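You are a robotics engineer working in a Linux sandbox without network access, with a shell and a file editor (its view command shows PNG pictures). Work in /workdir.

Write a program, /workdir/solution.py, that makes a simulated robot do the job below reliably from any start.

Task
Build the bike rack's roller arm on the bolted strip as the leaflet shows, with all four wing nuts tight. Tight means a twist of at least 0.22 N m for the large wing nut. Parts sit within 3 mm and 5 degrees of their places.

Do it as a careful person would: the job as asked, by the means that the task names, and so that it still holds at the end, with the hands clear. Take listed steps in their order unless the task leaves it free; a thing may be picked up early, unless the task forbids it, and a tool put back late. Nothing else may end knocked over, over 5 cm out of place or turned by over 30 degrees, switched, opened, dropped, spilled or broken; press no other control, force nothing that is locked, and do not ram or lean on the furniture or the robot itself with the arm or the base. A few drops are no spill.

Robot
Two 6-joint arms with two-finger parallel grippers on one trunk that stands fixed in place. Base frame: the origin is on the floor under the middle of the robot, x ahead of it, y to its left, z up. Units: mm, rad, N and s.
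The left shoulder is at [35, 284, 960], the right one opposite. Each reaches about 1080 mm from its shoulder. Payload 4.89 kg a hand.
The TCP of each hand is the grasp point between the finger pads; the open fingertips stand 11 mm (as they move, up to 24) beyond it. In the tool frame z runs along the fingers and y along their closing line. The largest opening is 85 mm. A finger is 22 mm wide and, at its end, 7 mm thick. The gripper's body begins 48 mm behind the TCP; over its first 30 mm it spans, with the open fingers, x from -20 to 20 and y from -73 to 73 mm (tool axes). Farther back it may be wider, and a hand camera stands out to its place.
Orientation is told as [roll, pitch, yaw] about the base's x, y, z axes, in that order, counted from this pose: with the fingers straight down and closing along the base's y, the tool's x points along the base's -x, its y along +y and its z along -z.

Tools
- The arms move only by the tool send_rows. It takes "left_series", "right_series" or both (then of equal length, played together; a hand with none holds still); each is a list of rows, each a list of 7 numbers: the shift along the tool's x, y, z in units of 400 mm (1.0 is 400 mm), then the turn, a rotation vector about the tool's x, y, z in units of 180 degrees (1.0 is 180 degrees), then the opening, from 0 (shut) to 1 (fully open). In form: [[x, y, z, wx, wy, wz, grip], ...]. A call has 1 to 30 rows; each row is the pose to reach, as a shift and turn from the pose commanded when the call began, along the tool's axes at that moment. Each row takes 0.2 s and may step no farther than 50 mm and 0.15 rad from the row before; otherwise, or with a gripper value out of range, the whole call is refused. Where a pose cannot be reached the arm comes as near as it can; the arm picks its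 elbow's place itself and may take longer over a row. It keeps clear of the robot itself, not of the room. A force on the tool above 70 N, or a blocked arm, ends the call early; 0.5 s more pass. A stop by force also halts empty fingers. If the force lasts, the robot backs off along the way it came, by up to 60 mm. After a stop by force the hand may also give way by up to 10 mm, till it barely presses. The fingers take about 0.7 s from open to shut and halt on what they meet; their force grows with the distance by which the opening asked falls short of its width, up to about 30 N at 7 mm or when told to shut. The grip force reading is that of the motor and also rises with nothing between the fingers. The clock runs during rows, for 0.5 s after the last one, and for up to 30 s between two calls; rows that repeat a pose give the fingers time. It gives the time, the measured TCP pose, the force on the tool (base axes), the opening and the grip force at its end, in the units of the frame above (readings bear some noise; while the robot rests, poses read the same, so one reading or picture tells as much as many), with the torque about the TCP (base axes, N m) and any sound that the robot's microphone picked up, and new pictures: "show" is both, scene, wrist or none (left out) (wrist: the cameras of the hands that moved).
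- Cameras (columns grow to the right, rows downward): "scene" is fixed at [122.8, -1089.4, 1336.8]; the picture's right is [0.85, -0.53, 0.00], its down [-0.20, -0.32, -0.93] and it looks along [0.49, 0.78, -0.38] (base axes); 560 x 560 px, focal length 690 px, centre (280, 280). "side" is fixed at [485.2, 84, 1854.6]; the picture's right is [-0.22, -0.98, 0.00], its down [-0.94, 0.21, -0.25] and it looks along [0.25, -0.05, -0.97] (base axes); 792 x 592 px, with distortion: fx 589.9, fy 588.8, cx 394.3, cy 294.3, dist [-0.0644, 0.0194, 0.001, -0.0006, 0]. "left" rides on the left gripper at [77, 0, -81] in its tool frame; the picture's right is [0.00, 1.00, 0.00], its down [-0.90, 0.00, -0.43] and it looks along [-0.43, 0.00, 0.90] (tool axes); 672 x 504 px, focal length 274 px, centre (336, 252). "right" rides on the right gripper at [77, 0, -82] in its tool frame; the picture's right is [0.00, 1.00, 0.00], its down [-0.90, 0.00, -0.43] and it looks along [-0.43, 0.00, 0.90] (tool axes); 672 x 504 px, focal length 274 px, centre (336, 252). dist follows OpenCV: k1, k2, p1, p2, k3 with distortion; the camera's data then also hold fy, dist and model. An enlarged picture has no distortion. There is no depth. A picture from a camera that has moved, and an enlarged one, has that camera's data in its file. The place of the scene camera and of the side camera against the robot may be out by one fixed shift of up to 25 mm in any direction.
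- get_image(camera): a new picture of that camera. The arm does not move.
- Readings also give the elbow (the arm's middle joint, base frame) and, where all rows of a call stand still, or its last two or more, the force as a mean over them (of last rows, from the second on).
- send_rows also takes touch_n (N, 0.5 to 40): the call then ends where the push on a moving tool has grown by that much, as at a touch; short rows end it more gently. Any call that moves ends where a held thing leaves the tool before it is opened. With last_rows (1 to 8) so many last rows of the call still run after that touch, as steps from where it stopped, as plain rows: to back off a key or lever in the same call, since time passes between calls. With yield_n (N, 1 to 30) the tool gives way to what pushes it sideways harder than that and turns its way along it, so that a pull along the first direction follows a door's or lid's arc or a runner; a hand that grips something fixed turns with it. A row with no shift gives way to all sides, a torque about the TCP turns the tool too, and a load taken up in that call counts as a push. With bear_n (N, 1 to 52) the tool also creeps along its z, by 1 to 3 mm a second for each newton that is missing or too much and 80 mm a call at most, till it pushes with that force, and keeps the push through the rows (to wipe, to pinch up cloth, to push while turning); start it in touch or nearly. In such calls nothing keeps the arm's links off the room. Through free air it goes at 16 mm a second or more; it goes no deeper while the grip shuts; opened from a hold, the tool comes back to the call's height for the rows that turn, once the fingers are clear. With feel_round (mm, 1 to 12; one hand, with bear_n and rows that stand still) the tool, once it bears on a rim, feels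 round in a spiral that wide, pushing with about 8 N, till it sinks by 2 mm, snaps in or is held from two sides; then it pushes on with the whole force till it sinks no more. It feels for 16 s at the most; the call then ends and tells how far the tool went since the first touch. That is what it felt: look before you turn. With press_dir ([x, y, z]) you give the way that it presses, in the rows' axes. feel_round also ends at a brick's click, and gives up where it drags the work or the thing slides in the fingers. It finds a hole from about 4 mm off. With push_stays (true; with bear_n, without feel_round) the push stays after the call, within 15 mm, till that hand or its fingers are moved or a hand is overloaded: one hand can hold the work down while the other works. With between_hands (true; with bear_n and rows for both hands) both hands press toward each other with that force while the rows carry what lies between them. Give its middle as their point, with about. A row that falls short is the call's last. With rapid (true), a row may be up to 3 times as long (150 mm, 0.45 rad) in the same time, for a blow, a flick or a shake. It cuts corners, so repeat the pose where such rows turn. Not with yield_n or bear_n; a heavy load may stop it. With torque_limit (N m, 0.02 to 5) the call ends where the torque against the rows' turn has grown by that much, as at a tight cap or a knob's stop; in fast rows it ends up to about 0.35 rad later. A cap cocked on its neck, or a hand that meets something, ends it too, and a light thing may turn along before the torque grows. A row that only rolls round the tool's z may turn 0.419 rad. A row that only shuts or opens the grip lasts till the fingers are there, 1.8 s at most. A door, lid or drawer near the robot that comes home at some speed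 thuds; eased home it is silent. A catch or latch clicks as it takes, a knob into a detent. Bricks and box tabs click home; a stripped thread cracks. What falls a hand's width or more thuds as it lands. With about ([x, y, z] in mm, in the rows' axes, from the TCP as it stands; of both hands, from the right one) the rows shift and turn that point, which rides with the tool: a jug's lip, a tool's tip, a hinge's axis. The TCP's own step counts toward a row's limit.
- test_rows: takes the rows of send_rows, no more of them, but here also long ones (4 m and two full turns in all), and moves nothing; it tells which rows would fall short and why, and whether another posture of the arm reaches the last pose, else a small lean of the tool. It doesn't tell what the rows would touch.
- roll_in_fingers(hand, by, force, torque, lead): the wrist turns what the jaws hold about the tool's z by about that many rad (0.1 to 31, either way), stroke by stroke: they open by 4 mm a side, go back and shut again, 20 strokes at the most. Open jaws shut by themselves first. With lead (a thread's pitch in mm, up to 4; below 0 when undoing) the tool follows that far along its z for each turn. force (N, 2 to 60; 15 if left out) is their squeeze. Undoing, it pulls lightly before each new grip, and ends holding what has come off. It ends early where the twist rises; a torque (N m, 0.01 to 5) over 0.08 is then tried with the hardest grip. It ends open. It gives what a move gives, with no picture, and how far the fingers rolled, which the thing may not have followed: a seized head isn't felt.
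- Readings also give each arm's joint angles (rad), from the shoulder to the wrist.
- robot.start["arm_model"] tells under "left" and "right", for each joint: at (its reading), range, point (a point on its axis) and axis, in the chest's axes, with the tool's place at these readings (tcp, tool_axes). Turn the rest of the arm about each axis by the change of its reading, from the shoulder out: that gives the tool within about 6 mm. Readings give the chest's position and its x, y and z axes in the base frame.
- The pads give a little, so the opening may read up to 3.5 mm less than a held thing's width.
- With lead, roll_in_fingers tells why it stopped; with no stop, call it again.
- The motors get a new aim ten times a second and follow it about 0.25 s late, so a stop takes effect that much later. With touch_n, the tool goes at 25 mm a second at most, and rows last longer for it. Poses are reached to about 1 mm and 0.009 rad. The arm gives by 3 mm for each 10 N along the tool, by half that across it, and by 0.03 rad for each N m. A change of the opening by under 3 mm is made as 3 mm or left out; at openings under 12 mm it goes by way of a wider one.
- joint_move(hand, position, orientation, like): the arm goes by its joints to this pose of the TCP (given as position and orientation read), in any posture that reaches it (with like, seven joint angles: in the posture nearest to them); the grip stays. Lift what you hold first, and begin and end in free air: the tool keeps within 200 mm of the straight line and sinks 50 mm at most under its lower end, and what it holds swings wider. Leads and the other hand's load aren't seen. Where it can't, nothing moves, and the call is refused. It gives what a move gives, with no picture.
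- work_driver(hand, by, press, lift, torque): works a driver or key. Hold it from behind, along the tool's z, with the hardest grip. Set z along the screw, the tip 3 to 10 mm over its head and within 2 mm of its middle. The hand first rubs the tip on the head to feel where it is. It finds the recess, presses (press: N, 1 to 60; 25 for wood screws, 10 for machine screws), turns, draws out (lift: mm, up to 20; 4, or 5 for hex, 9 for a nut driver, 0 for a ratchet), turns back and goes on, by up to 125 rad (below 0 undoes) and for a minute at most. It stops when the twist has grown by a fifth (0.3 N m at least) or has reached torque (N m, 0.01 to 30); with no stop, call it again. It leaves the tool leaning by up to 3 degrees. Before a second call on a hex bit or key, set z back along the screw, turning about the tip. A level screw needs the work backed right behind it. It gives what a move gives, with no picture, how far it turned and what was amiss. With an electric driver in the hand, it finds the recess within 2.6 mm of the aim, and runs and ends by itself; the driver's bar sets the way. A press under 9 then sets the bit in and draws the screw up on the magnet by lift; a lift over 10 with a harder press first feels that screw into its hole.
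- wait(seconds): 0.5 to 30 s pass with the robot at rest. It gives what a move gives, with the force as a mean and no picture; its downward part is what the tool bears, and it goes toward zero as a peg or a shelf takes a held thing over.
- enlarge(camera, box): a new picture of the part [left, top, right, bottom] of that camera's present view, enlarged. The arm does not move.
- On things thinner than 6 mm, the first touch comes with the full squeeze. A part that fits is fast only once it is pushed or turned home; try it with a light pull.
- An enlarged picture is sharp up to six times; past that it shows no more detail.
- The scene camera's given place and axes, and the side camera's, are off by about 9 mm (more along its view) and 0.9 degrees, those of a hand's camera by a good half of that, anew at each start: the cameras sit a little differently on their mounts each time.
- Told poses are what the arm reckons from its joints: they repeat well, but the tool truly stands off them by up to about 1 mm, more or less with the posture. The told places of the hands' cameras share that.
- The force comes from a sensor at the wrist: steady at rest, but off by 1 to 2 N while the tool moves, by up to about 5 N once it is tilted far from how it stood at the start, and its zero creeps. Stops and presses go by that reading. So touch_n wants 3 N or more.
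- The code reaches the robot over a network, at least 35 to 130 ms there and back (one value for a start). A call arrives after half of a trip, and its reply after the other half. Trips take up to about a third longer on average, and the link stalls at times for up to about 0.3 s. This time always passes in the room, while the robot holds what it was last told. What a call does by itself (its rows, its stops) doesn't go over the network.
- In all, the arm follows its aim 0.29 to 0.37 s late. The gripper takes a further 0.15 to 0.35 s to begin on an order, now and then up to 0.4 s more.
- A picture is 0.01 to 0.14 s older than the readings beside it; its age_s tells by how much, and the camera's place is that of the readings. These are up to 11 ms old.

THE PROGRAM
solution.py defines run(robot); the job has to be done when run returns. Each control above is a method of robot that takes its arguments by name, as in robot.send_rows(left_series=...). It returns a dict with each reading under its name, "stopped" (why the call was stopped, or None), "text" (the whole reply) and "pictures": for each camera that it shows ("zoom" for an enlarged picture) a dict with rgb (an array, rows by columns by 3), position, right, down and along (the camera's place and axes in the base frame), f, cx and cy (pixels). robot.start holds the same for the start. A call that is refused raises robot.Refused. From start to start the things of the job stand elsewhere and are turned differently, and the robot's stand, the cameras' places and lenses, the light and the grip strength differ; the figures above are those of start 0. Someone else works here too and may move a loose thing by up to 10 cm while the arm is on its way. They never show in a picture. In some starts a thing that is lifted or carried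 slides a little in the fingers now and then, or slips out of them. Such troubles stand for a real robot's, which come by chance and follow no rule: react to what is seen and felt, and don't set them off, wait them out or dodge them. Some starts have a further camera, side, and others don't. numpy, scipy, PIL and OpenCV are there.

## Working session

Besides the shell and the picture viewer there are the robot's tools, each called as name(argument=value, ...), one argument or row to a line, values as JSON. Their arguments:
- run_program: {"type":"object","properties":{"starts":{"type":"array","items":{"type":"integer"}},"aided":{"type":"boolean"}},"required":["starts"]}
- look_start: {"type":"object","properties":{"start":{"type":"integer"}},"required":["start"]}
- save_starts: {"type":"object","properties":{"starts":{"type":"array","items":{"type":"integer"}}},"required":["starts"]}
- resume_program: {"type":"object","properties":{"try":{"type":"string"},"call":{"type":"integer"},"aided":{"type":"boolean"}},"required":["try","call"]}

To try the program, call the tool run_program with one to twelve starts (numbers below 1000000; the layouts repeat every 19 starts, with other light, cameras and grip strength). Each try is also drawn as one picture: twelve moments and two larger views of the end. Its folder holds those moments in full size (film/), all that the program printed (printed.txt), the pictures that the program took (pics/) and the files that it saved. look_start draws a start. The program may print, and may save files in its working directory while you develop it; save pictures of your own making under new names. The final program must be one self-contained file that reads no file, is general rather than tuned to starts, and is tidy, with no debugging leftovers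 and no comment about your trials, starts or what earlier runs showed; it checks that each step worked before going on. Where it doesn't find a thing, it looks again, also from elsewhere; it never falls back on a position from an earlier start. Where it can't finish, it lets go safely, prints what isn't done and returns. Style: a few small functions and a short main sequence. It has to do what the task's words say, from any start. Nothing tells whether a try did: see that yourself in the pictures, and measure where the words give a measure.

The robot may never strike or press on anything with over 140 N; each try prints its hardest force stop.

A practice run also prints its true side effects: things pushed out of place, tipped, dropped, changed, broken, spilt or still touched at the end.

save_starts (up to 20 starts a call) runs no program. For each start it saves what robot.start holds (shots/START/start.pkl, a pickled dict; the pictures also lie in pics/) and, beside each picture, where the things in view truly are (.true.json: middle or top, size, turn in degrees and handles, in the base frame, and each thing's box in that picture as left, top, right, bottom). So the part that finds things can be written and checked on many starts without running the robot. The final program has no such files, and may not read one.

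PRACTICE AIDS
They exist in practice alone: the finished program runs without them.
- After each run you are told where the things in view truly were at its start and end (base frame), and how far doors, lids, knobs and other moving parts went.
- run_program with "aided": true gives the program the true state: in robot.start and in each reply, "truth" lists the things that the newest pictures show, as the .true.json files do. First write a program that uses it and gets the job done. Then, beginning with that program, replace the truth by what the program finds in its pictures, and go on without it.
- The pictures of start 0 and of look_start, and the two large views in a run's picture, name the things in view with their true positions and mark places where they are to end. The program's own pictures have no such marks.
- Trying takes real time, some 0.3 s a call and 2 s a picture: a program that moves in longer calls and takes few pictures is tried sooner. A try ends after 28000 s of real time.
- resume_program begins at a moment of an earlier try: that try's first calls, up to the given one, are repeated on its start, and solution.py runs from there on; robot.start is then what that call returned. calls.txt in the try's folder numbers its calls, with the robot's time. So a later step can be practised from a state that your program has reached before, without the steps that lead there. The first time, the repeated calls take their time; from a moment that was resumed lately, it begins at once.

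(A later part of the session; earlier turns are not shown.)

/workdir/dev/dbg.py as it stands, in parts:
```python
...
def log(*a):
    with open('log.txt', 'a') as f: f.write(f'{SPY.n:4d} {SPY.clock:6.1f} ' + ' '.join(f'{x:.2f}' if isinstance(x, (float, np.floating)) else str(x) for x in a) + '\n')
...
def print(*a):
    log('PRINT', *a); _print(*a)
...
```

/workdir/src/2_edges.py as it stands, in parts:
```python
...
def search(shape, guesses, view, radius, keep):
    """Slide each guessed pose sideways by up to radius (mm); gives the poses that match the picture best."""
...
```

```bash
cd /workdir && cat > dev/sum.py <<'EOF'
# per-seat one-line summary of a log
import sys,re
for f in sys.argv[1:]:
    out=[f]; 
    for l in open(f+'/log.txt'):
        w=l.split()
        if len(w)<3 or not w[0].isdigit(): continue
        k=w[2]
        if k=='===': out.append(f'\n{w[4]}{w[5][:2]}@{w[0]}/{float(w[1]):.0f}')
        elif k=='pick': out.append(f'{w[4][0].upper()}{w[3][:2]}t{w[8]}'+('R' if w[-1]=='relay' else ''))
        elif k=='locate': out.append('l'+w[5][1:])
        elif k=='picked': out.append('w%+.1f'%(float(w[5])-float(w[7])) if w[3]=='True' else 'replan')
        elif k=='hold': out.append('h'+w[5][1:]+('' if w[3]=='True' else '!'))
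        elif k=='bolts': out.append('b'+w[3][1:])
        elif k=='feel' and w[3]=='touch': out.append('T'+re.search(r'\[(.*?)\]',l).group(1).split()[2])
        elif k=='seated': out.append('s'+w[4][1:])
        elif k=='stock': out.append('*')
        elif k in('PRINT','SOUND','STOP','REFUSED'): out.append('<'+' '.join(w[3:]).replace('Trying again: ','')[:38]+'>')
    s=' '.join(out)
    print('\n'.join(x for x in s.split('\n') if not x[:4] in ('16nu','17nu','18nu','19nu') or '-n' in sys.argv[0]))
EOF
python3 dev/sum.py runs/015_start1 runs/015_start5 runs/015_start0 runs/015_start9 | cut -c1-420
```

```text
runs/015_start1 * * 
0fl@14/18 Lflt0 l.77 l.81 w-0.5 h.81 b.88 s.72 
1fl@28/65 Rflt2 l.82 l.77 w+0.1 h.84 b.87 s.89 
2ro@46/108 Lrot1 l.62 l.63 w+0.0 h.74 b.74 s.65 
3ro@63/144 Rrot1 l.76 l.69 w+0.3 h.68 b.76 s.70 
4fl@81/184 Lflt1 l.71 l.79 w+0.1 h.80 b.79 T15. s.81 
5fl@98/219 Rflt1 l.78 l.80 w-1.1 h.83 b.79 s.87 
6sp@115/255 Rspt0 l.87 l.83 w-0.1 h.87 b.84 s.80 
7sp@131/285 Rspt1 l.87 l.81 w-0.1 h.83 b.88 s.80 
8fo@146/316 Lfot8 l.82 l.78 w+0.2 h.76 b.67 T54.6 s.64 
9sp@162/349 Rspt0 l.03 <the spacer is not where it was.> * * * Rspt0 l.87 l.84 w-0.1 h.86 b.79 s.87 
10sp@199/419 Rspt0 l.88 l.85 w-0.1 h.84 b.86 s.87 
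11co@214/449 Rcot4 l.97 l.83 w+0.4 h.77 b.54 s.86 
12wa@229/477 Rwat0 l.80 l.85 w-0.3 h.79 b.69 s.87 
13wa@245/507 Rwat0 l.79 l.85 w-0.3 h.81 b.39 h.81 b.35 h.81 b.35 h.81 b.34 <the washer could not be lined up with > h.81 T3.2 l.77 * * * Rnut0R l.78 l.79 <the fingers missed the nut.> * Rnut0R l.83 l.77 replan Rnut0R l.82 l.80 <the fingers missed the nut.> * Rnut0R l.81 l.79 <the fingers missed the nut.> * * * Rnut0R l.81 l.48 replan Rwat0 l.76 l.85 w-0.3 h.81 b.37 h.81 b.69 s.84 
14wa@364/722 Rwat0 l.86 l.80 w-1.2 h.82 b.75 s.81 
15wa@380/749 Rwat0 l.78 l.84 w-0.3 h.85 b.40 h.85 b.42 h.84 b.74 s.81 
runs/015_start5 * * 
0fl@14/18 Lnut0R l.83 l.75 <the fingers missed the nut.> * Lnut45R l.70 l.65 w+0.0 h.73 T3.6 l.70 Rflt0 l.76 l.76 w-0.7 h.78 b.88 s.83 
1fl@67/165 Lflt1 l.73 l.77 w-0.7 h.81 b.84 T48. s.83 
2ro@86/205 Lrot1 l.64 l.65 w-1.2 h.74 b.78 s.67 
3ro@102/234 Rrot1 l.68 l.68 w-0.2 h.65 b.78 s.73 
4fl@119/274 Rflt1 l.69 l.78 w-0.4 h.77 b.91 s.86 
5fl@135/303 Lflt0 l.69 l.75 w+0.0 h.81 b.84 s.84 
6sp@151/340 Rspt0 l.75 l.86 w-0.3 h.84 b.89 s.84 
7sp@168/379 Rspt0 l.85 l.83 w-0.3 h.82 b.86 s.80 
8fo@183/410 Lfot0 l.71 l.77 w+0.2 h.76 b.69 s.56 
9sp@199/448 Rspt0 l.83 l.83 w-0.3 h.81 b.86 s.89 
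10sp@215/484 Lspt2 l.82 l.81 w-0.3 h.78 b.85 s.88 
11co@232/522 Lcot3 l.96 l.85 w+0.1 h.83 b.71 s.90 
12wa@247/548 Rwat0 l.76 l.81 w-1.2 h.74 b.67 s.78 
13wa@261/580 Rwat1 l.77 l.80 w-1.2 h.75 b.47 T9.4 h.76 b.72 s.83 
14wa@285/619 Rwat1 l.79 l.79 w-1.2 h.76 b.69 s.82 
15wa@301/646 Rwat1 l.87 l.77 w-1.2 h.78 b.73 s.81 
runs/015_start0 * * 
0fl@14/19 Rnut0R l.58 replan Rnut0R l.59 replan Rnut0R l.58 l.15 <the nut is not where it was.> * * * * * * * Rnut0R l.83 l.82 w-0.8 h.61! h.74 T2.2 l.83 Rnut0R l.90 l.84 w+0.7 h.79 T3.9 l.61 Rnut47R l.78 replan Rnut0R l.82 l.80 w-1.4 h.52! h.66 l.81 Lflt0 l.76 l.73 w+0.0 h.84 b.76 T48.1 s.80 
1fl@133/297 Lflt12 l.83 l.83 w-0.4 h.88 b.89 T84.6 s.91 
2ro@147/329 Lrot0 l.61 l.61 w-0.8 h.77 b.80 s.64 
3ro@164/363 Rrot1 l.72 l.65 w+0.3 h.65 b.77 T76.5 s.11 <not seen on its seat> 
4fl@182/402 Lflt0 l.74 l.79 w+0.0 h.83 b.77 s.85 
5fl@199/437 Lflt14 l.87 l.79 w+0.0 h.92 b.82 s.94 
6sp@215/468 Lspt0 l.84 l.81 w-0.4 h.86 b.85 T63.9 s.15 <not seen on its seat> 
7sp@231/499 Rspt0 l.78 l.81 w-0.4 h.80 b.85 s.78 
8fo@247/538 Lfot1 l.76 l.78 w+0.0 h.76 b.38 h.77 b.39 h.78 b.38 h.78 b.38 <the fork could not be lined up with it> h.73 T4.1 l.74 * Lfot1 l.74 l.78 w+0.0 h.78 b.37 h.76 b.36 h.76 b.33 h.78 b.38 <the fork could not be lined up with it> h.75 T4.2 l.74 * Lfot0 l.74 l.78 w+0.0 h.77 b.38 h.77 b.38 h.75 b.36 h.77 b.37 <the fork could not be lined up with it> h.74 T5.2 l.73 * Lfot1 l.74 l.77 w+0.0 h.78 b.37 h.76 b.38 h.77 b
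9sp@413/849 Rspt0 l.85 l.78 w-0.4 <the spacer left the fingers.> * * * Rspt0 l.81 l.82 w-0.4 h.84 b.84 s.81 
10sp@454/928 Rspt0R l.67 replan Lspt45 l.66 l.84 w-0.4 h.81 b.92 s.86 
11co@476/978 Rcot11 l.95 l.85 w+1.2 h.73 b.61 s.81 
12wa@495/1027 Rwat15 l.85 l.84 w-0.3 h.72 b.84 s.85 
13wa@511/1058 Rwat0 l.74 l.83 w-0.3 h.75 b.64 s.81 
14wa@527/1088 Rwat1 l.74 l.84 w-0.7 h.73 b.62 s.79 
15wa@543/1115 Rwat1 l.87 l.77 w-1.1 h.74 b.27 h.76 b.28 h.76 b.66 s.82 
runs/015_start9 * * 
0fl@14/17 Lflt1 l.72 l.81 w-0.7 h.82 b.89 s.83 
1fl@31/67 Rflt3 l.74 l.72 w+0.0 h.80 b.82 s.88 
2ro@47/104 Rrot0 l.74 l.70 w+0.4 h.64 b.87 T3.1 s.65 
3ro@61/131 Rrot1 l.75 l.71 w+0.4 h.65 b.73 T3.3 s.67 
4fl@73/154 Rflt2 l.74 l.76 w-0.3 h.75 b.84 T15. s.83 
5fl@89/181 Rflt2 l.72 l.79 w-1.0 h.82 b.81 s.85 
6sp@105/211 Rspt0 l.87 l.83 w-0.3 h.81 b.84 s.75 
7sp@120/241 Rspt1 l.85 l.78 w-0.3 h.79 b.79 s.75 
8fo@135/271 Lfot0 l.76 l.82 w-0.3 h.76 b.72 s.50 
9sp@151/308 Rspt3 l.86 l.81 w+1.2 h.69 b.71 T60.5 h.69 b.72 T59.6 h.80 b.70 T59.2 <the spacer does not go onto its bolt.> h.73 T5.1 l.86 * * * * * * * * Rnut0R l.86 l.82 w-0.1 h.70 T3.3 l.81 Rspt0 l.09 <the spacer is not where it was.> * Rspt0 l.83 l.84 w-0.3 h.82 b.80 s.83 
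10sp@275/534 Rspt0 l.82 l.79 w-0.3 h.81 b.76 T2.7 s.85 
11co@289/560 Rcot2 l.97 l.79 w+0.5 h.77 b.52 s.85 
12wa@304/587 Rwat0 l.75 l.83 w-1.3 h.78 b.70 s.83 
13wa@321/617 Rwat0 l.75 l.83 w-1.3 h.80 b.65 s.80 
14wa@333/639 Rwat0 l.75 l.85 w-1.0 h.80 b.68 s.82 
15wa@348/666 Rwat0 l.74 l.81 w-0.2 h.80 b.68 s.80 
```

```bash
cd /workdir && grep -h SOUND runs/015_start*/log.txt | cut -c13- | sort | uniq -c; grep -E 'bolts|feel|seated|hold' runs/015_start0/log.txt | sed -n '12,48p' | cut -c1-130 | grep -E 'touch|seated F|bolts 0.3' ; grep -E 'bolts|feel|hold|locate|pick' runs/015_start9/log.txt | awk '$1>=151 && $1<180' | cut -c1-130;  grep -E 'bolts' runs/015_start1/log.txt | awk '$1>=245 && $1<400' | cut -c1-100
```

```text
      3 SOUND heard: thud
 131  295.3    feel touch left [-0.1 -0.4 48.1] F [ 0.1  0.1 -0.8] 
 145  327.0    feel touch left [-0.2  0.5 84.6] F [-0.5  0.4  0.1] 
 180  400.3    feel touch left [ 0.3  0.3 76.5] F [ 0.  -0.1  1.2] 
 182  401.9   seated False 0.11 d[ 1.3 -1.1  0.1] a[ 0.1  0.  -0. ]
 229  497.4    feel touch left [ 0.7 -0.5 63.9] F [0.  0.6 1. ] 
 231  499.0   seated False 0.15 d[-0.8  0.1  0. ] a[ 0.  -0.1  0.1]
 151  307.5 pick spacer right cost 17 tilt 3 twist 4 open 51 grasp 4 
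 156  320.8   locate spacer 26 0.86 d[-0.1  0.1 -0.9] a[-0.6 -0.2 -0.2] at [-197.5 -175.5   11.3]
 157  324.6    feel free left [0.7 0.4 0.1] F [-0.2  0.3  0.9] 
 158  324.6   locate spacer 7 0.81 d[0.4 1.9 0.8] a[ 6.7 -3.1  3.9] at [-197.2 -173.6   12.1]
 160  328.4   picked True w 38.20 of 37
 162  333.3   hold True tight 0.69 broad 0.76 d[-0.2  0.1  0.9] a[0.3 0.6 0.1] w 37.40
 162  333.3   bolts 0.71 d[-1.  -0.2  0. ] a[-0. -0. -0.] total d[0.  0.2 0.1] a[-0.  -0.   0.1]
 166  338.8    feel touch left [-0.1 -0.2 60.5] F [0.  1.  0.2] 
 169  341.3   hold True tight 0.69 broad 0.72 d[-0.4 -0.1  0.4] a[ 0.2 -0.3 -0. ] w 37.40
 169  341.3   bolts 0.72 d[ 0.2 -0.   0.1] a[-0. -0. -0.] total d[0.2 0.2 0.1] a[-0.  -0.   0.1]
 174  348.1    feel touch left [ 0.2 -0.2 59.6] F [0.1 0.6 0.5] 
 177  350.5   hold True tight 0.80 broad 0.80 d[-0.2 -0.   0.3] a[ 0.3 -0.1 -0.1] w 37.40
 177  350.5   bolts 0.70 d[-0.1 -0.2  0.1] a[-0. -0. -0.] total d[0.2 0.1 0.2] a[-0.  -0.   0.1]
 254  525.9   bolts 0.39 d[0. 0. 0.] a[0. 0. 0.] total d[-1.2 -0.2 -0.1] a[ 0.  -0.  -0.3]
 256  527.3   bolts 0.35 d[0. 0. 0.] a[0. 0. 0.] total d[-1.2 -0.2 -0.1] a[ 0.  -0.  -0.3]
 258  528.6   bolts 0.35 d[0. 0. 0.] a[0. 0. 0.] total d[-1.2 -0.2 -0.1] a[ 0.  -0.  -0.3]
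 260  530.0   bolts 0.34 d[0. 0. 0.] a[0. 0. 0.] total d[-1.2 -0.2 -0.1] a[ 0.  -0.  -0.3]
 355  710.3   bolts 0.37 d[0. 0. 0.] a[0. 0. 0.] total d[-1.2 -0.2 -0.1] a[ 0.  -0.  -0.3]
 357  711.7   bolts 0.69 d[ 0.7  0.2 -0. ] a[-0.  0.  0.] total d[-0.5  0.  -0.1] a[ 0.  -0.  -0.3]
 373  739.2   bolts 0.75 d[ 0.7 -0.1  0. ] a[-0. -0. -0.] total d[-0.3 -0.1 -0.1] a[ 0.  -0.  -0.3]
 389  766.7   bolts 0.40 d[0. 0. 0.] a[0. 0. 0.] total d[-0.9 -0.1 -0.1] a[ 0.  -0.  -0.3]
 391  768.1   bolts 0.42 d[0. 0. 0.] a[0. 0. 0.] total d[-0.9 -0.1 -0.1] a[ 0.  -0.  -0.3]
 393  769.5   bolts 0.74 d[0.4 0.1 0. ] a[-0. -0.  0.] total d[-0.4  0.  -0.1] a[ 0.  -0.  -0.3]
```

```bash
cd /workdir && wc -l src/*.py dev/*.py
```

```text
    76 src/1_geom.py
   226 src/2_edges.py
    76 src/3_parts.py
   232 src/4_arm.py
    92 src/5_bench.py
   149 src/6_find.py
   229 src/7_plan.py
   269 src/8_handle.py
    50 src/8_nuts.py
    47 src/9_main.py
    40 dev/ba.py
    23 dev/ba2.py
    32 dev/base0.py
    55 dev/c1.py
    22 dev/c2.py
    40 dev/c3.py
    31 dev/c4.py
    23 dev/c5.py
     1 dev/cal5.py
   124 dev/dbg.py
    32 dev/e1.py
    23 dev/e2.py
    29 dev/e3.py
    19 dev/e4.py
    26 dev/e5.py
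    10 dev/f1.py
    19 dev/f2.py
    13 dev/f3.py
    17 dev/f4.py
    25 dev/f5.py
    17 dev/f6.py
    11 dev/f7.py
     8 dev/f8.py
    35 dev/geo1.py
    59 dev/geo2.py
     7 dev/hack.py
    47 dev/off.py
    28 dev/p1.py
     7 dev/p2.py
    11 dev/p3.py
    26 dev/rect.py
    12 dev/rolls.py
    19 dev/rp.py
    32 dev/s1.py
    15 dev/s2.py
    20 dev/sum.py
    12 dev/t1.py
    14 dev/v1.py
  2430 total
```

```bash
cd /workdir && cat src/0*.py 2>/dev/null; cat src/1_geom.py src/2_edges.py src/3_parts.py
```

```text
"""Builds the bike rack's roller arm on its bolted strip, in the order of the leaflet.

Parts are found, and found again before each grasp and each insertion, by fitting edge models to the
pictures of the hand cameras. Poses are 4 x 4 matrices in mm; angles are in degrees.
"""
import copy
import itertools
from dataclasses import dataclass
from functools import cached_property, lru_cache, partial

import cv2
import numpy as np
from scipy.spatial.transform import Rotation

# ---------------------------------------------------------------- poses

X, Y, Z = np.eye(3)
norm = np.linalg.norm


def unit(v):
    return v / norm(v, axis=-1, keepdims=True)


def turn(axis, degrees=None):
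    """Rotation about an axis by degrees, or by a rotation vector."""
    return Rotation.from_rotvec(axis if degrees is None else np.radians(degrees) * np.asarray(axis)).as_matrix()


def rotvec(R):
    return Rotation.from_matrix(R).as_rotvec()


def swing(a, b):
    """The shortest rotation that takes direction a to direction b."""
    return Rotation.align_vectors([b], [a])[0].as_matrix()


def pose(p=(0, 0, 0), R=np.eye(3)):
    T = np.eye(4)
    T[:3, :3], T[:3, 3] = R, p
    return T


def spin(axis, degrees):
    return pose(R=turn(axis, degrees))


def inv(T):
    return pose(-T[:3, :3].T @ T[:3, 3], T[:3, :3].T)


def apply(T, points):
    """Points (n x 3, or one) moved by a pose, or by each of a stack of poses."""
    origin = T[:3, 3] if T.ndim == 2 else T[:, None, :3, 3]
    return np.asarray(points, float) @ np.swapaxes(T[..., :3, :3], -1, -2) + origin


def shifted(T, by):
    T = T.copy()
    T[..., :3, 3] += by
    return T


def tilt_of(T):
    return np.degrees(np.arccos(np.clip(abs(T[..., 2, 2]), 0, 1)))


def levelled(T):
    return pose(T[:3, 3], swing(T[:3, 2], Z * np.sign(T[2, 2])) @ T[:3, :3])


def angle_between(A, B):
    return np.degrees(norm(rotvec(A[:3, :3].T @ B[:3, :3])))


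# ---------------------------------------------------------------- shapes

def ring(radius, n=40, at=(0, 0)):
    a = (np.arange(n) + 0.5) * 2 * np.pi / n
    return np.c_[np.cos(a), np.sin(a)] * radius + at


def rectangle(dx, dy, at=(0, 0)):
    return np.array([[dx, -dy], [dx, dy], [-dx, dy], [-dx, -dy]], float) + at


def outward(outline):
    """An anticlockwise outline in the plane z = 0, and the normals of its sides."""
    flat = np.c_[outline, np.zeros(len(outline))]
    return flat, unit(np.cross(np.roll(flat, -1, 0) - flat, Z))


class Solid:
    """A convex body."""

    def __init__(self, corners, normals):
        self.corners, self.normals, self.offsets = corners, normals, (corners @ normals.T).max(0)
        self.centre = corners.mean(0)
        self.radius = norm(corners - self.centre, axis=1).max()

    def at(self, T):
        return Solid(apply(T, self.corners), self.normals @ T[:3, :3].T)

    def hides(self, points, eye, margin):
        """Which points lie behind the body, grown by margin, as seen from eye."""
        rate, room = (eye - points) @ self.normals.T, self.offsets + margin - points @ self.normals.T
        t = room / np.where(abs(rate) < 1e-9, 1e-9, rate)
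        return np.where(rate < 0, t, 0).max(1).clip(0) < np.where(rate >= 0, t, 1).min(1)


def prism(outline, z0, z1):
    flat, normals = outward(outline)
    return Solid(np.vstack([flat + z0 * Z, flat + z1 * Z]), np.vstack([normals, Z, -Z]))


def box(xs, ys, zs):
    return prism(rectangle(np.ptp(xs) / 2, np.ptp(ys) / 2, (np.mean(xs), np.mean(ys))), *zs)


class Shape:
    """A body made of prisms: points along its edges, and its convex pieces."""

    def __init__(self, step=1.5):
        self.step, self.solids = step, []
        self.edges = np.zeros((0, 13))  # point, stretch of edge, both faces' normals, seen only in outline

    def edge(self, a, b, n1, n2, T=np.eye(4), smooth=False):
        n = max(1, round(norm(b - a) / self.step))
        points = apply(T, a + (b - a) * (np.arange(n)[:, None] + 0.5) / n)
        rest = np.r_[T[:3, :3] @ (b - a) / n, T[:3, :3] @ n1, T[:3, :3] @ n2, smooth]
        self.edges = np.vstack([self.edges, np.c_[points, np.tile(rest, (n, 1))]])

    def add(self, outline, z0, z1, T=np.eye(4), pieces=None, bevel=0.0):
        flat, normals = outward(outline)
        top, bottom = (z1 - bevel) * Z, (z0 + bevel) * Z
        for a, b, n, before in zip(flat, np.roll(flat, -1, 0), normals, np.roll(normals, 1, 0)):
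            self.edge(a + top, b + top, n, Z, T)
            self.edge(a + bottom, b + bottom, n, -Z, T)
            self.edge(a + bottom, a + top, n, before, T, smooth=True)
        self.solids += [prism(piece, z0, z1).at(T) for piece in pieces or [outline]]
        return self

    def drill(self, radius, z0, z1, places=((0, 0),)):
        for place in places:
            rim = outward(ring(radius, 24, place))[0]
            for a, b in zip(rim, np.roll(rim, -1, 0)):
                self.edge(a + z1 * Z, b + z1 * Z, Z, Z)
                self.edge(a + z0 * Z, b + z0 * Z, -Z, -Z)
        return self

    def at(self, T):
        return [solid.at(T) for solid in self.solids]

    @cached_property
    def points(self):
        return self.edges[::1 + len(self.edges) // 400, :3]

    @cached_property
    def centre(self):
        return (self.edges[:, :3].min(0) + self.edges[:, :3].max(0)) / 2


# ---------------------------------------------------------------- fitting shapes to pictures

class View:
    """A picture with its camera's pose; screens are the solids known to stand in the way."""

    def __init__(self, picture, T, screens=()):
        self.T, self.screens, self.rgb = T, list(screens), np.asarray(picture["rgb"])[..., :3]
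        self.f, self.centre = picture["f"], np.array([picture["cx"], picture["cy"]]) - 0.5
        self.size = np.array(self.rgb.shape[1::-1])
        self.light = cv2.GaussianBlur((self.rgb.astype(np.float32) / 255) ** 2.2, (0, 0), 0.8)
        self.tone = np.sqrt(255 * self.light ** (1 / 2.2) + 8)

    def behind(self, screens, T=None):
        """The same picture with further screens, or as if taken from another pose."""
        view = copy.copy(self)
        view.screens, view.T = self.screens + screens, self.T if T is None else T
        return view

    def project(self, points):
        q = apply(inv(self.T), points)
        return q[..., :2] / np.maximum(q[..., 2:], 1) * self.f + self.centre

    def inside(self, uv, border=3):
        return ((uv > border) & (uv < self.size - 1 - border)).all(-1)

    def screened(self, points):
        hidden, eye = ~self.inside(self.project(points)), self.T[:3, 3]
        if self.screens:
            towards = np.array([solid.centre for solid in self.screens]) - eye
            grazing = (towards ** 2).sum(1) - np.array([solid.radius + 1 for solid in self.screens]) ** 2
            near = (unit(points - eye) @ towards.T > np.sqrt(grazing.clip(0))).any(0) | (grazing < 0)
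            for solid in itertools.compress(self.screens, near):
                hidden |= solid.hides(points, eye, 1.0)
        return hidden

    def visible_edges(self, shape, T):
        """The shape's edge points that can be seen: the points, their pixels, normals and weights.

        The weights add up to 1 if nothing stands in the way."""
        eye, e = apply(inv(T), self.T[:3, 3]), shape.edges
        front1, front2 = (((eye - e[:, :3]) * e[:, k:k + 3]).sum(1) > 0 for k in (6, 9))
        e = e[np.where(e[:, 12] > 0, front1 ^ front2, front1 | front2)]
        if len(shape.solids) > 1:
            e = e[~np.any([solid.hides(e[:, :3], eye, -0.25) for solid in shape.solids], 0)]
        points = apply(T, e[:, :3])
        uv, seen = self.project(points), ~self.screened(points)
        along = self.project(apply(T, e[:, :3] + 0.1 * e[:, 3:6])) - uv + 1e-9
        length = norm(along, axis=1)
        return e[seen, :3], uv[seen], unit(along[seen, ::-1]) * [1, -1], length[seen] / length.sum()

    def find_edges(self, uv, normal, span):
        """For each edge point the best edge in the picture within span (pixels), and its clearness."""
        s = np.arange(-int(span) - 2, int(span) + 3)
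        line = uv[:, None] + s[None, :, None] * normal[:, None]
        profile = sum(sample(self.light, line + k * normal[:, None, ::-1] * [1, -1]) for k in (-2, 0, 2)) / 3
        profile *= 3.6 * (profile.mean(1, keepdims=True) + 0.003) ** -0.77
        slope = norm(profile[:, 2:] - profile[:, :-2], axis=2)
        left, mid, right, s = slope[:, :-2], slope[:, 1:-1], slope[:, 2:], s[2:-2]
        clear = np.where((mid >= left) & (mid > right), mid ** 2 / (mid ** 2 + 0.5 ** 2), 0)
        best = (clear * np.exp(-(s / span) ** 2)).argmax(1)
        a, b, c, clear = (v[np.arange(len(best)), best] for v in (left, mid, right, clear))
        offset = s[best] + np.clip(0.5 * (c - a) / np.maximum(2 * b - a - c, 1e-6), -0.5, 0.5)
        return uv + offset[:, None] * normal, clear

    def top_view(self, image, frame, xs, ys):
        """The image laid on the frame's plane z = 0, and where it has any content."""
        uv = self.project(apply(frame, np.stack(np.broadcast_arrays(xs[:, None], ys[None], 0.0), -1)))
        return sample(image, uv), self.inside(uv)


def sample(image, uv):
    uv = uv.astype(np.float32)
    return cv2.remap(image, uv[..., 0], uv[..., 1], cv2.INTER_LINEAR, borderMode=cv2.BORDER_REPLICATE)


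def fit(shape, T, view, slack, axes=np.eye(3), least=0.0):
    """Fit a shape's pose to a view; it may shift (3 x mm) and turn (3 x degrees) by about slack along the axes.

    Gives the pose and the share of the edges in view (of at least so much of all) that the picture bears out."""
    sigma, x = np.r_[slack[:3], np.radians(slack[3:])] + 1e-6, np.zeros(6)
    steps, centre, share = np.diag([0.1] * 3 + [0.002] * 3), apply(T, shape.centre), 0.0
    scale = view.f / max(apply(inv(view.T), centre)[2], 30)

    def nudged(by):
        R = turn(axes @ by[3:])
        return pose(centre + axes @ by[:3] - R @ centre, R) @ T

    for reach in (3, 2, 1.2, 0.7, 0.5):
        points, uv, normal, weight = view.visible_edges(shape, nudged(x))
        if len(points) < 15:
            return T, 0.0
        found, clear = view.find_edges(uv, normal, max(reach * scale, 1.5))
        e, *moved = (((view.project(apply(nudged(at), points)) - found) * normal).sum(1) / scale
                     for at in (x, *(x + steps)))
        J, dx = (np.array(moved) - e).T / steps.sum(0), np.zeros(6)
        for width in (1, 0.5, 0.3):
            w = clear * weight / weight.mean() / (1 + ((e + J @ dx) / (width * reach)) ** 2) ** 2 / (0.5 * reach) ** 2
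            dx = -np.linalg.solve(J.T * w @ J + np.diag(sigma ** -2), J.T * w @ e + x / sigma ** 2)
        x += dx
        share = weight @ (clear * np.exp(-0.5 * ((e + J @ dx) / max(0.35, 0.9 / scale)) ** 2)) / max(weight.sum(), least)
    return nudged(x), share


def search(shape, guesses, view, radius, keep):
    """Slide each guessed pose sideways by up to radius (mm); gives the poses that match the picture best."""
    camera, outline = inv(view.T), apply(guesses[0], shape.points)
    scale = view.f / max(apply(camera, outline.mean(0))[2], 30)
    pixels, margin = view.project(outline), 1.3 * scale * (radius + 25)
    low = np.clip(pixels.min(0) - margin, 0, view.size - 20).astype(int)
    high = np.clip(pixels.max(0) + margin, low + 20, view.size).astype(int)
    step = 1.3 if radius < 12 else 2.0
    k = min(1.0, 2 / step / scale)
    tone = cv2.resize(view.tone[low[1]:high[1], low[0]:high[0]], None, fx=k, fy=k, interpolation=cv2.INTER_AREA)
    tone = cv2.GaussianBlur(tone, (0, 0), 0.6)
    g = (cv2.Sobel(tone, cv2.CV_32F, 1, 0) + 1j * cv2.Sobel(tone, cv2.CV_32F, 0, 1)) / 4
    field = (g * g).sum(2) / ((abs(g) ** 2).sum(2) + 0.7 ** 2)  # the edges' doubled directions
    field = cv2.GaussianBlur(np.dstack([field.real, field.imag]).astype(np.float32), (0, 0), 1.2)
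    ticks = np.arange(-(radius // step), radius // step + 1) * step
    shifts = np.array([(x, y, 0) for x in ticks for y in ticks if np.hypot(x, y) <= radius + 0.6])
    ranked = []
    for T in guesses:
        points, _, normal, length = view.visible_edges(shape, T)
        if len(points) < 15:
            continue
        some = np.searchsorted(length.cumsum(), np.linspace(0.005, 0.995, 50 + len(points) // 8) * length.sum())
        doubled = (normal[some] @ [1, 1j]) ** 2
        weight = np.exp(3 * (doubled[:, None] / doubled).real).sum(1) ** -0.5  # rare directions count more
        q = (apply(camera @ T, points[some]) + (shifts @ camera[:3, :3].T)[:, None]).astype(np.float32)
        seen = sample(field, (q[..., :2] / q[..., 2:] * view.f + view.centre - low + 0.5) * k - 0.5)
        match = (seen[..., 0] * doubled.real + seen[..., 1] * doubled.imag) @ weight / weight.sum()
        ranked.append((match.max(), shifted(T, shifts[match.argmax()])))
    return [T for _, T in sorted(ranked, key=lambda entry: -entry[0])[:keep]]


def best_fit(shape, guesses, view, radius, slack, keep=3, **options):
    fits = [fit(shape, T, view, slack, **options) for T in search(shape, guesses, view, radius, keep)]
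    return max(fits, key=lambda entry: entry[1], default=(guesses[0], 0.0))


# ---------------------------------------------------------------- the kit

BOLT_Y = (141.5, 45.0, -45.0, -141.5)  # along the strip
BOLT_TOP, BOARD, PITCH = 119.3, 15.0, 1.25
HOLES = [(0, y) for y in BOLT_Y]
WING = [(7.7, 2.9), (12.9, 4.6), (19.7, 13.2), (19.7, 20.35), (15.85, 23.2), (11.6, 21.7), (6.5, 10.0)]
HALF_FORK = [(18.8, 66), (-30, 66), (-84.8, 54), (-84.8, 36), (-40, 28), (-22.4, 14)]


def disc(radius, height, hole, sides=40, bevel=0.0):
    return Shape().add(ring(radius, sides), 0, height, bevel=bevel).drill(hole, 0, height)


def wing_nut():
    shape = Shape(1.0).add(ring(8.25, 32), 0, 11.7, bevel=0.6).drill(4.2, 0, 11.7)
    for s in (1, -1):
        shape.add(WING, -2, 2, pose(R=np.c_[s * Y, Z, s * X]))
    return shape


def tyre_fork():
    half, prong = np.array(HALF_FORK), np.array([(-19, 66), *HALF_FORK[1:], (-19, 14)])
    outline = np.vstack([half, (-19.2, 0), half[::-1] * [1, -1]])
    pieces = [rectangle(19, 66), prong, prong[::-1] * [1, -1]]
    return Shape(2.5).add(outline, 0, BOARD, pieces=pieces).drill(4.7, 0, BOARD, HOLES[1:3])


def bolted_strip():
    shape = Shape(3.0).add(rectangle(19, 166.5), 0, BOARD)
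    shape.edges = shape.edges[(shape.edges[:, 2] > BOARD - 1) | (abs(shape.edges[:, 1]) < 135)]
    for place in HOLES:
        shape.add(ring(4, 12, place), BOLT_TOP - 21.6, BOLT_TOP - 1.5)
    return shape


@lru_cache(None)
def bolt_tips(ys):
    shape = Shape(1.0).drill(3, BOLT_TOP, BOLT_TOP, [(0, y) for y in ys])
    for y in ys:
        shape.add(ring(4, 24, (0, y)), BOLT_TOP - 21.6, BOLT_TOP - 1.5)
    return shape


SHAPE = dict(flange=disc(24.9, 8, 4.65, bevel=0.5), roller=disc(16.95, 60, 5.6, bevel=0.1),
             spacer=disc(20.05, 30.5, 4.6, sides=8), washer=disc(11.4, 3, 5.05, bevel=0.1),
             cover=Shape(3.0).add(rectangle(19, 166.5), 0, BOARD).drill(4.7, 0, BOARD, HOLES),
             fork=tyre_fork(), nut=wing_nut())
STRIP = bolted_strip()
BOLTS = [prism(ring(4, 12, place), BOARD, BOLT_TOP) for place in HOLES]
SPINS = dict(flange=24, roller=24, washer=24, spacer=8, nut=2, cover=2, fork=1)  # like poses about the hole

# The leaflet's steps: the part, the places along the strip, the height of the seat.
OUTER, INNER = BOLT_Y[::3], BOLT_Y[1:3]
LEAFLET = [("flange", OUTER, 15), ("roller", OUTER, 23), ("flange", OUTER, 83), ("spacer", INNER, 15),
           ("fork", [0], 45.5), ("spacer", INNER, 60.5), ("cover", [0], 91), ("washer", BOLT_Y, 106),
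           ("nut", BOLT_Y, 109)]

# The mat and what is fixed to it, about the middle of the strip.
BENCH_HEIGHT = 750.0  # a first guess for the search
MAT_X, MAT_Y, TABLE, LEAFLET_FOOT, WALL = (-185, 135), (-460, 460), -12.0, 140, 285
PEGS = [(0, -235 - 55 * k) for k in range(4)]
RESTS = [("cover", (100, 0, 12)), ("fork", (104, 330, 12))] + [("washer", (*peg, 12)) for peg in PEGS]
FIXTURES = ([box((-32, 32), (s * 135, s * 179), (0, 12)) for s in (1, -1)]
            + [box((73, 127), (s * 81, s * 99), (0, 12)) for s in (1, -1)]
            + [box((17, 124), (330 + s * 36, 330 + s * 54), (0, 12)) for s in (1, -1)]
            + [prism(ring(r, 12, peg), 0, top) for peg in PEGS for r, top in ((9, 12), (2.7, 20))])


@lru_cache(None)
def symmetries(kind):
    """The moves of a part that leave it looking the same."""
    height = 2 * SHAPE[kind].centre[2]
    flips = [np.eye(4)] + [pose(height * Z, turn(X, 180))] * (kind != "nut")
    return np.array([flip @ spin(Z, 360 * k / SPINS[kind]) for flip in flips for k in range(SPINS[kind])])
```

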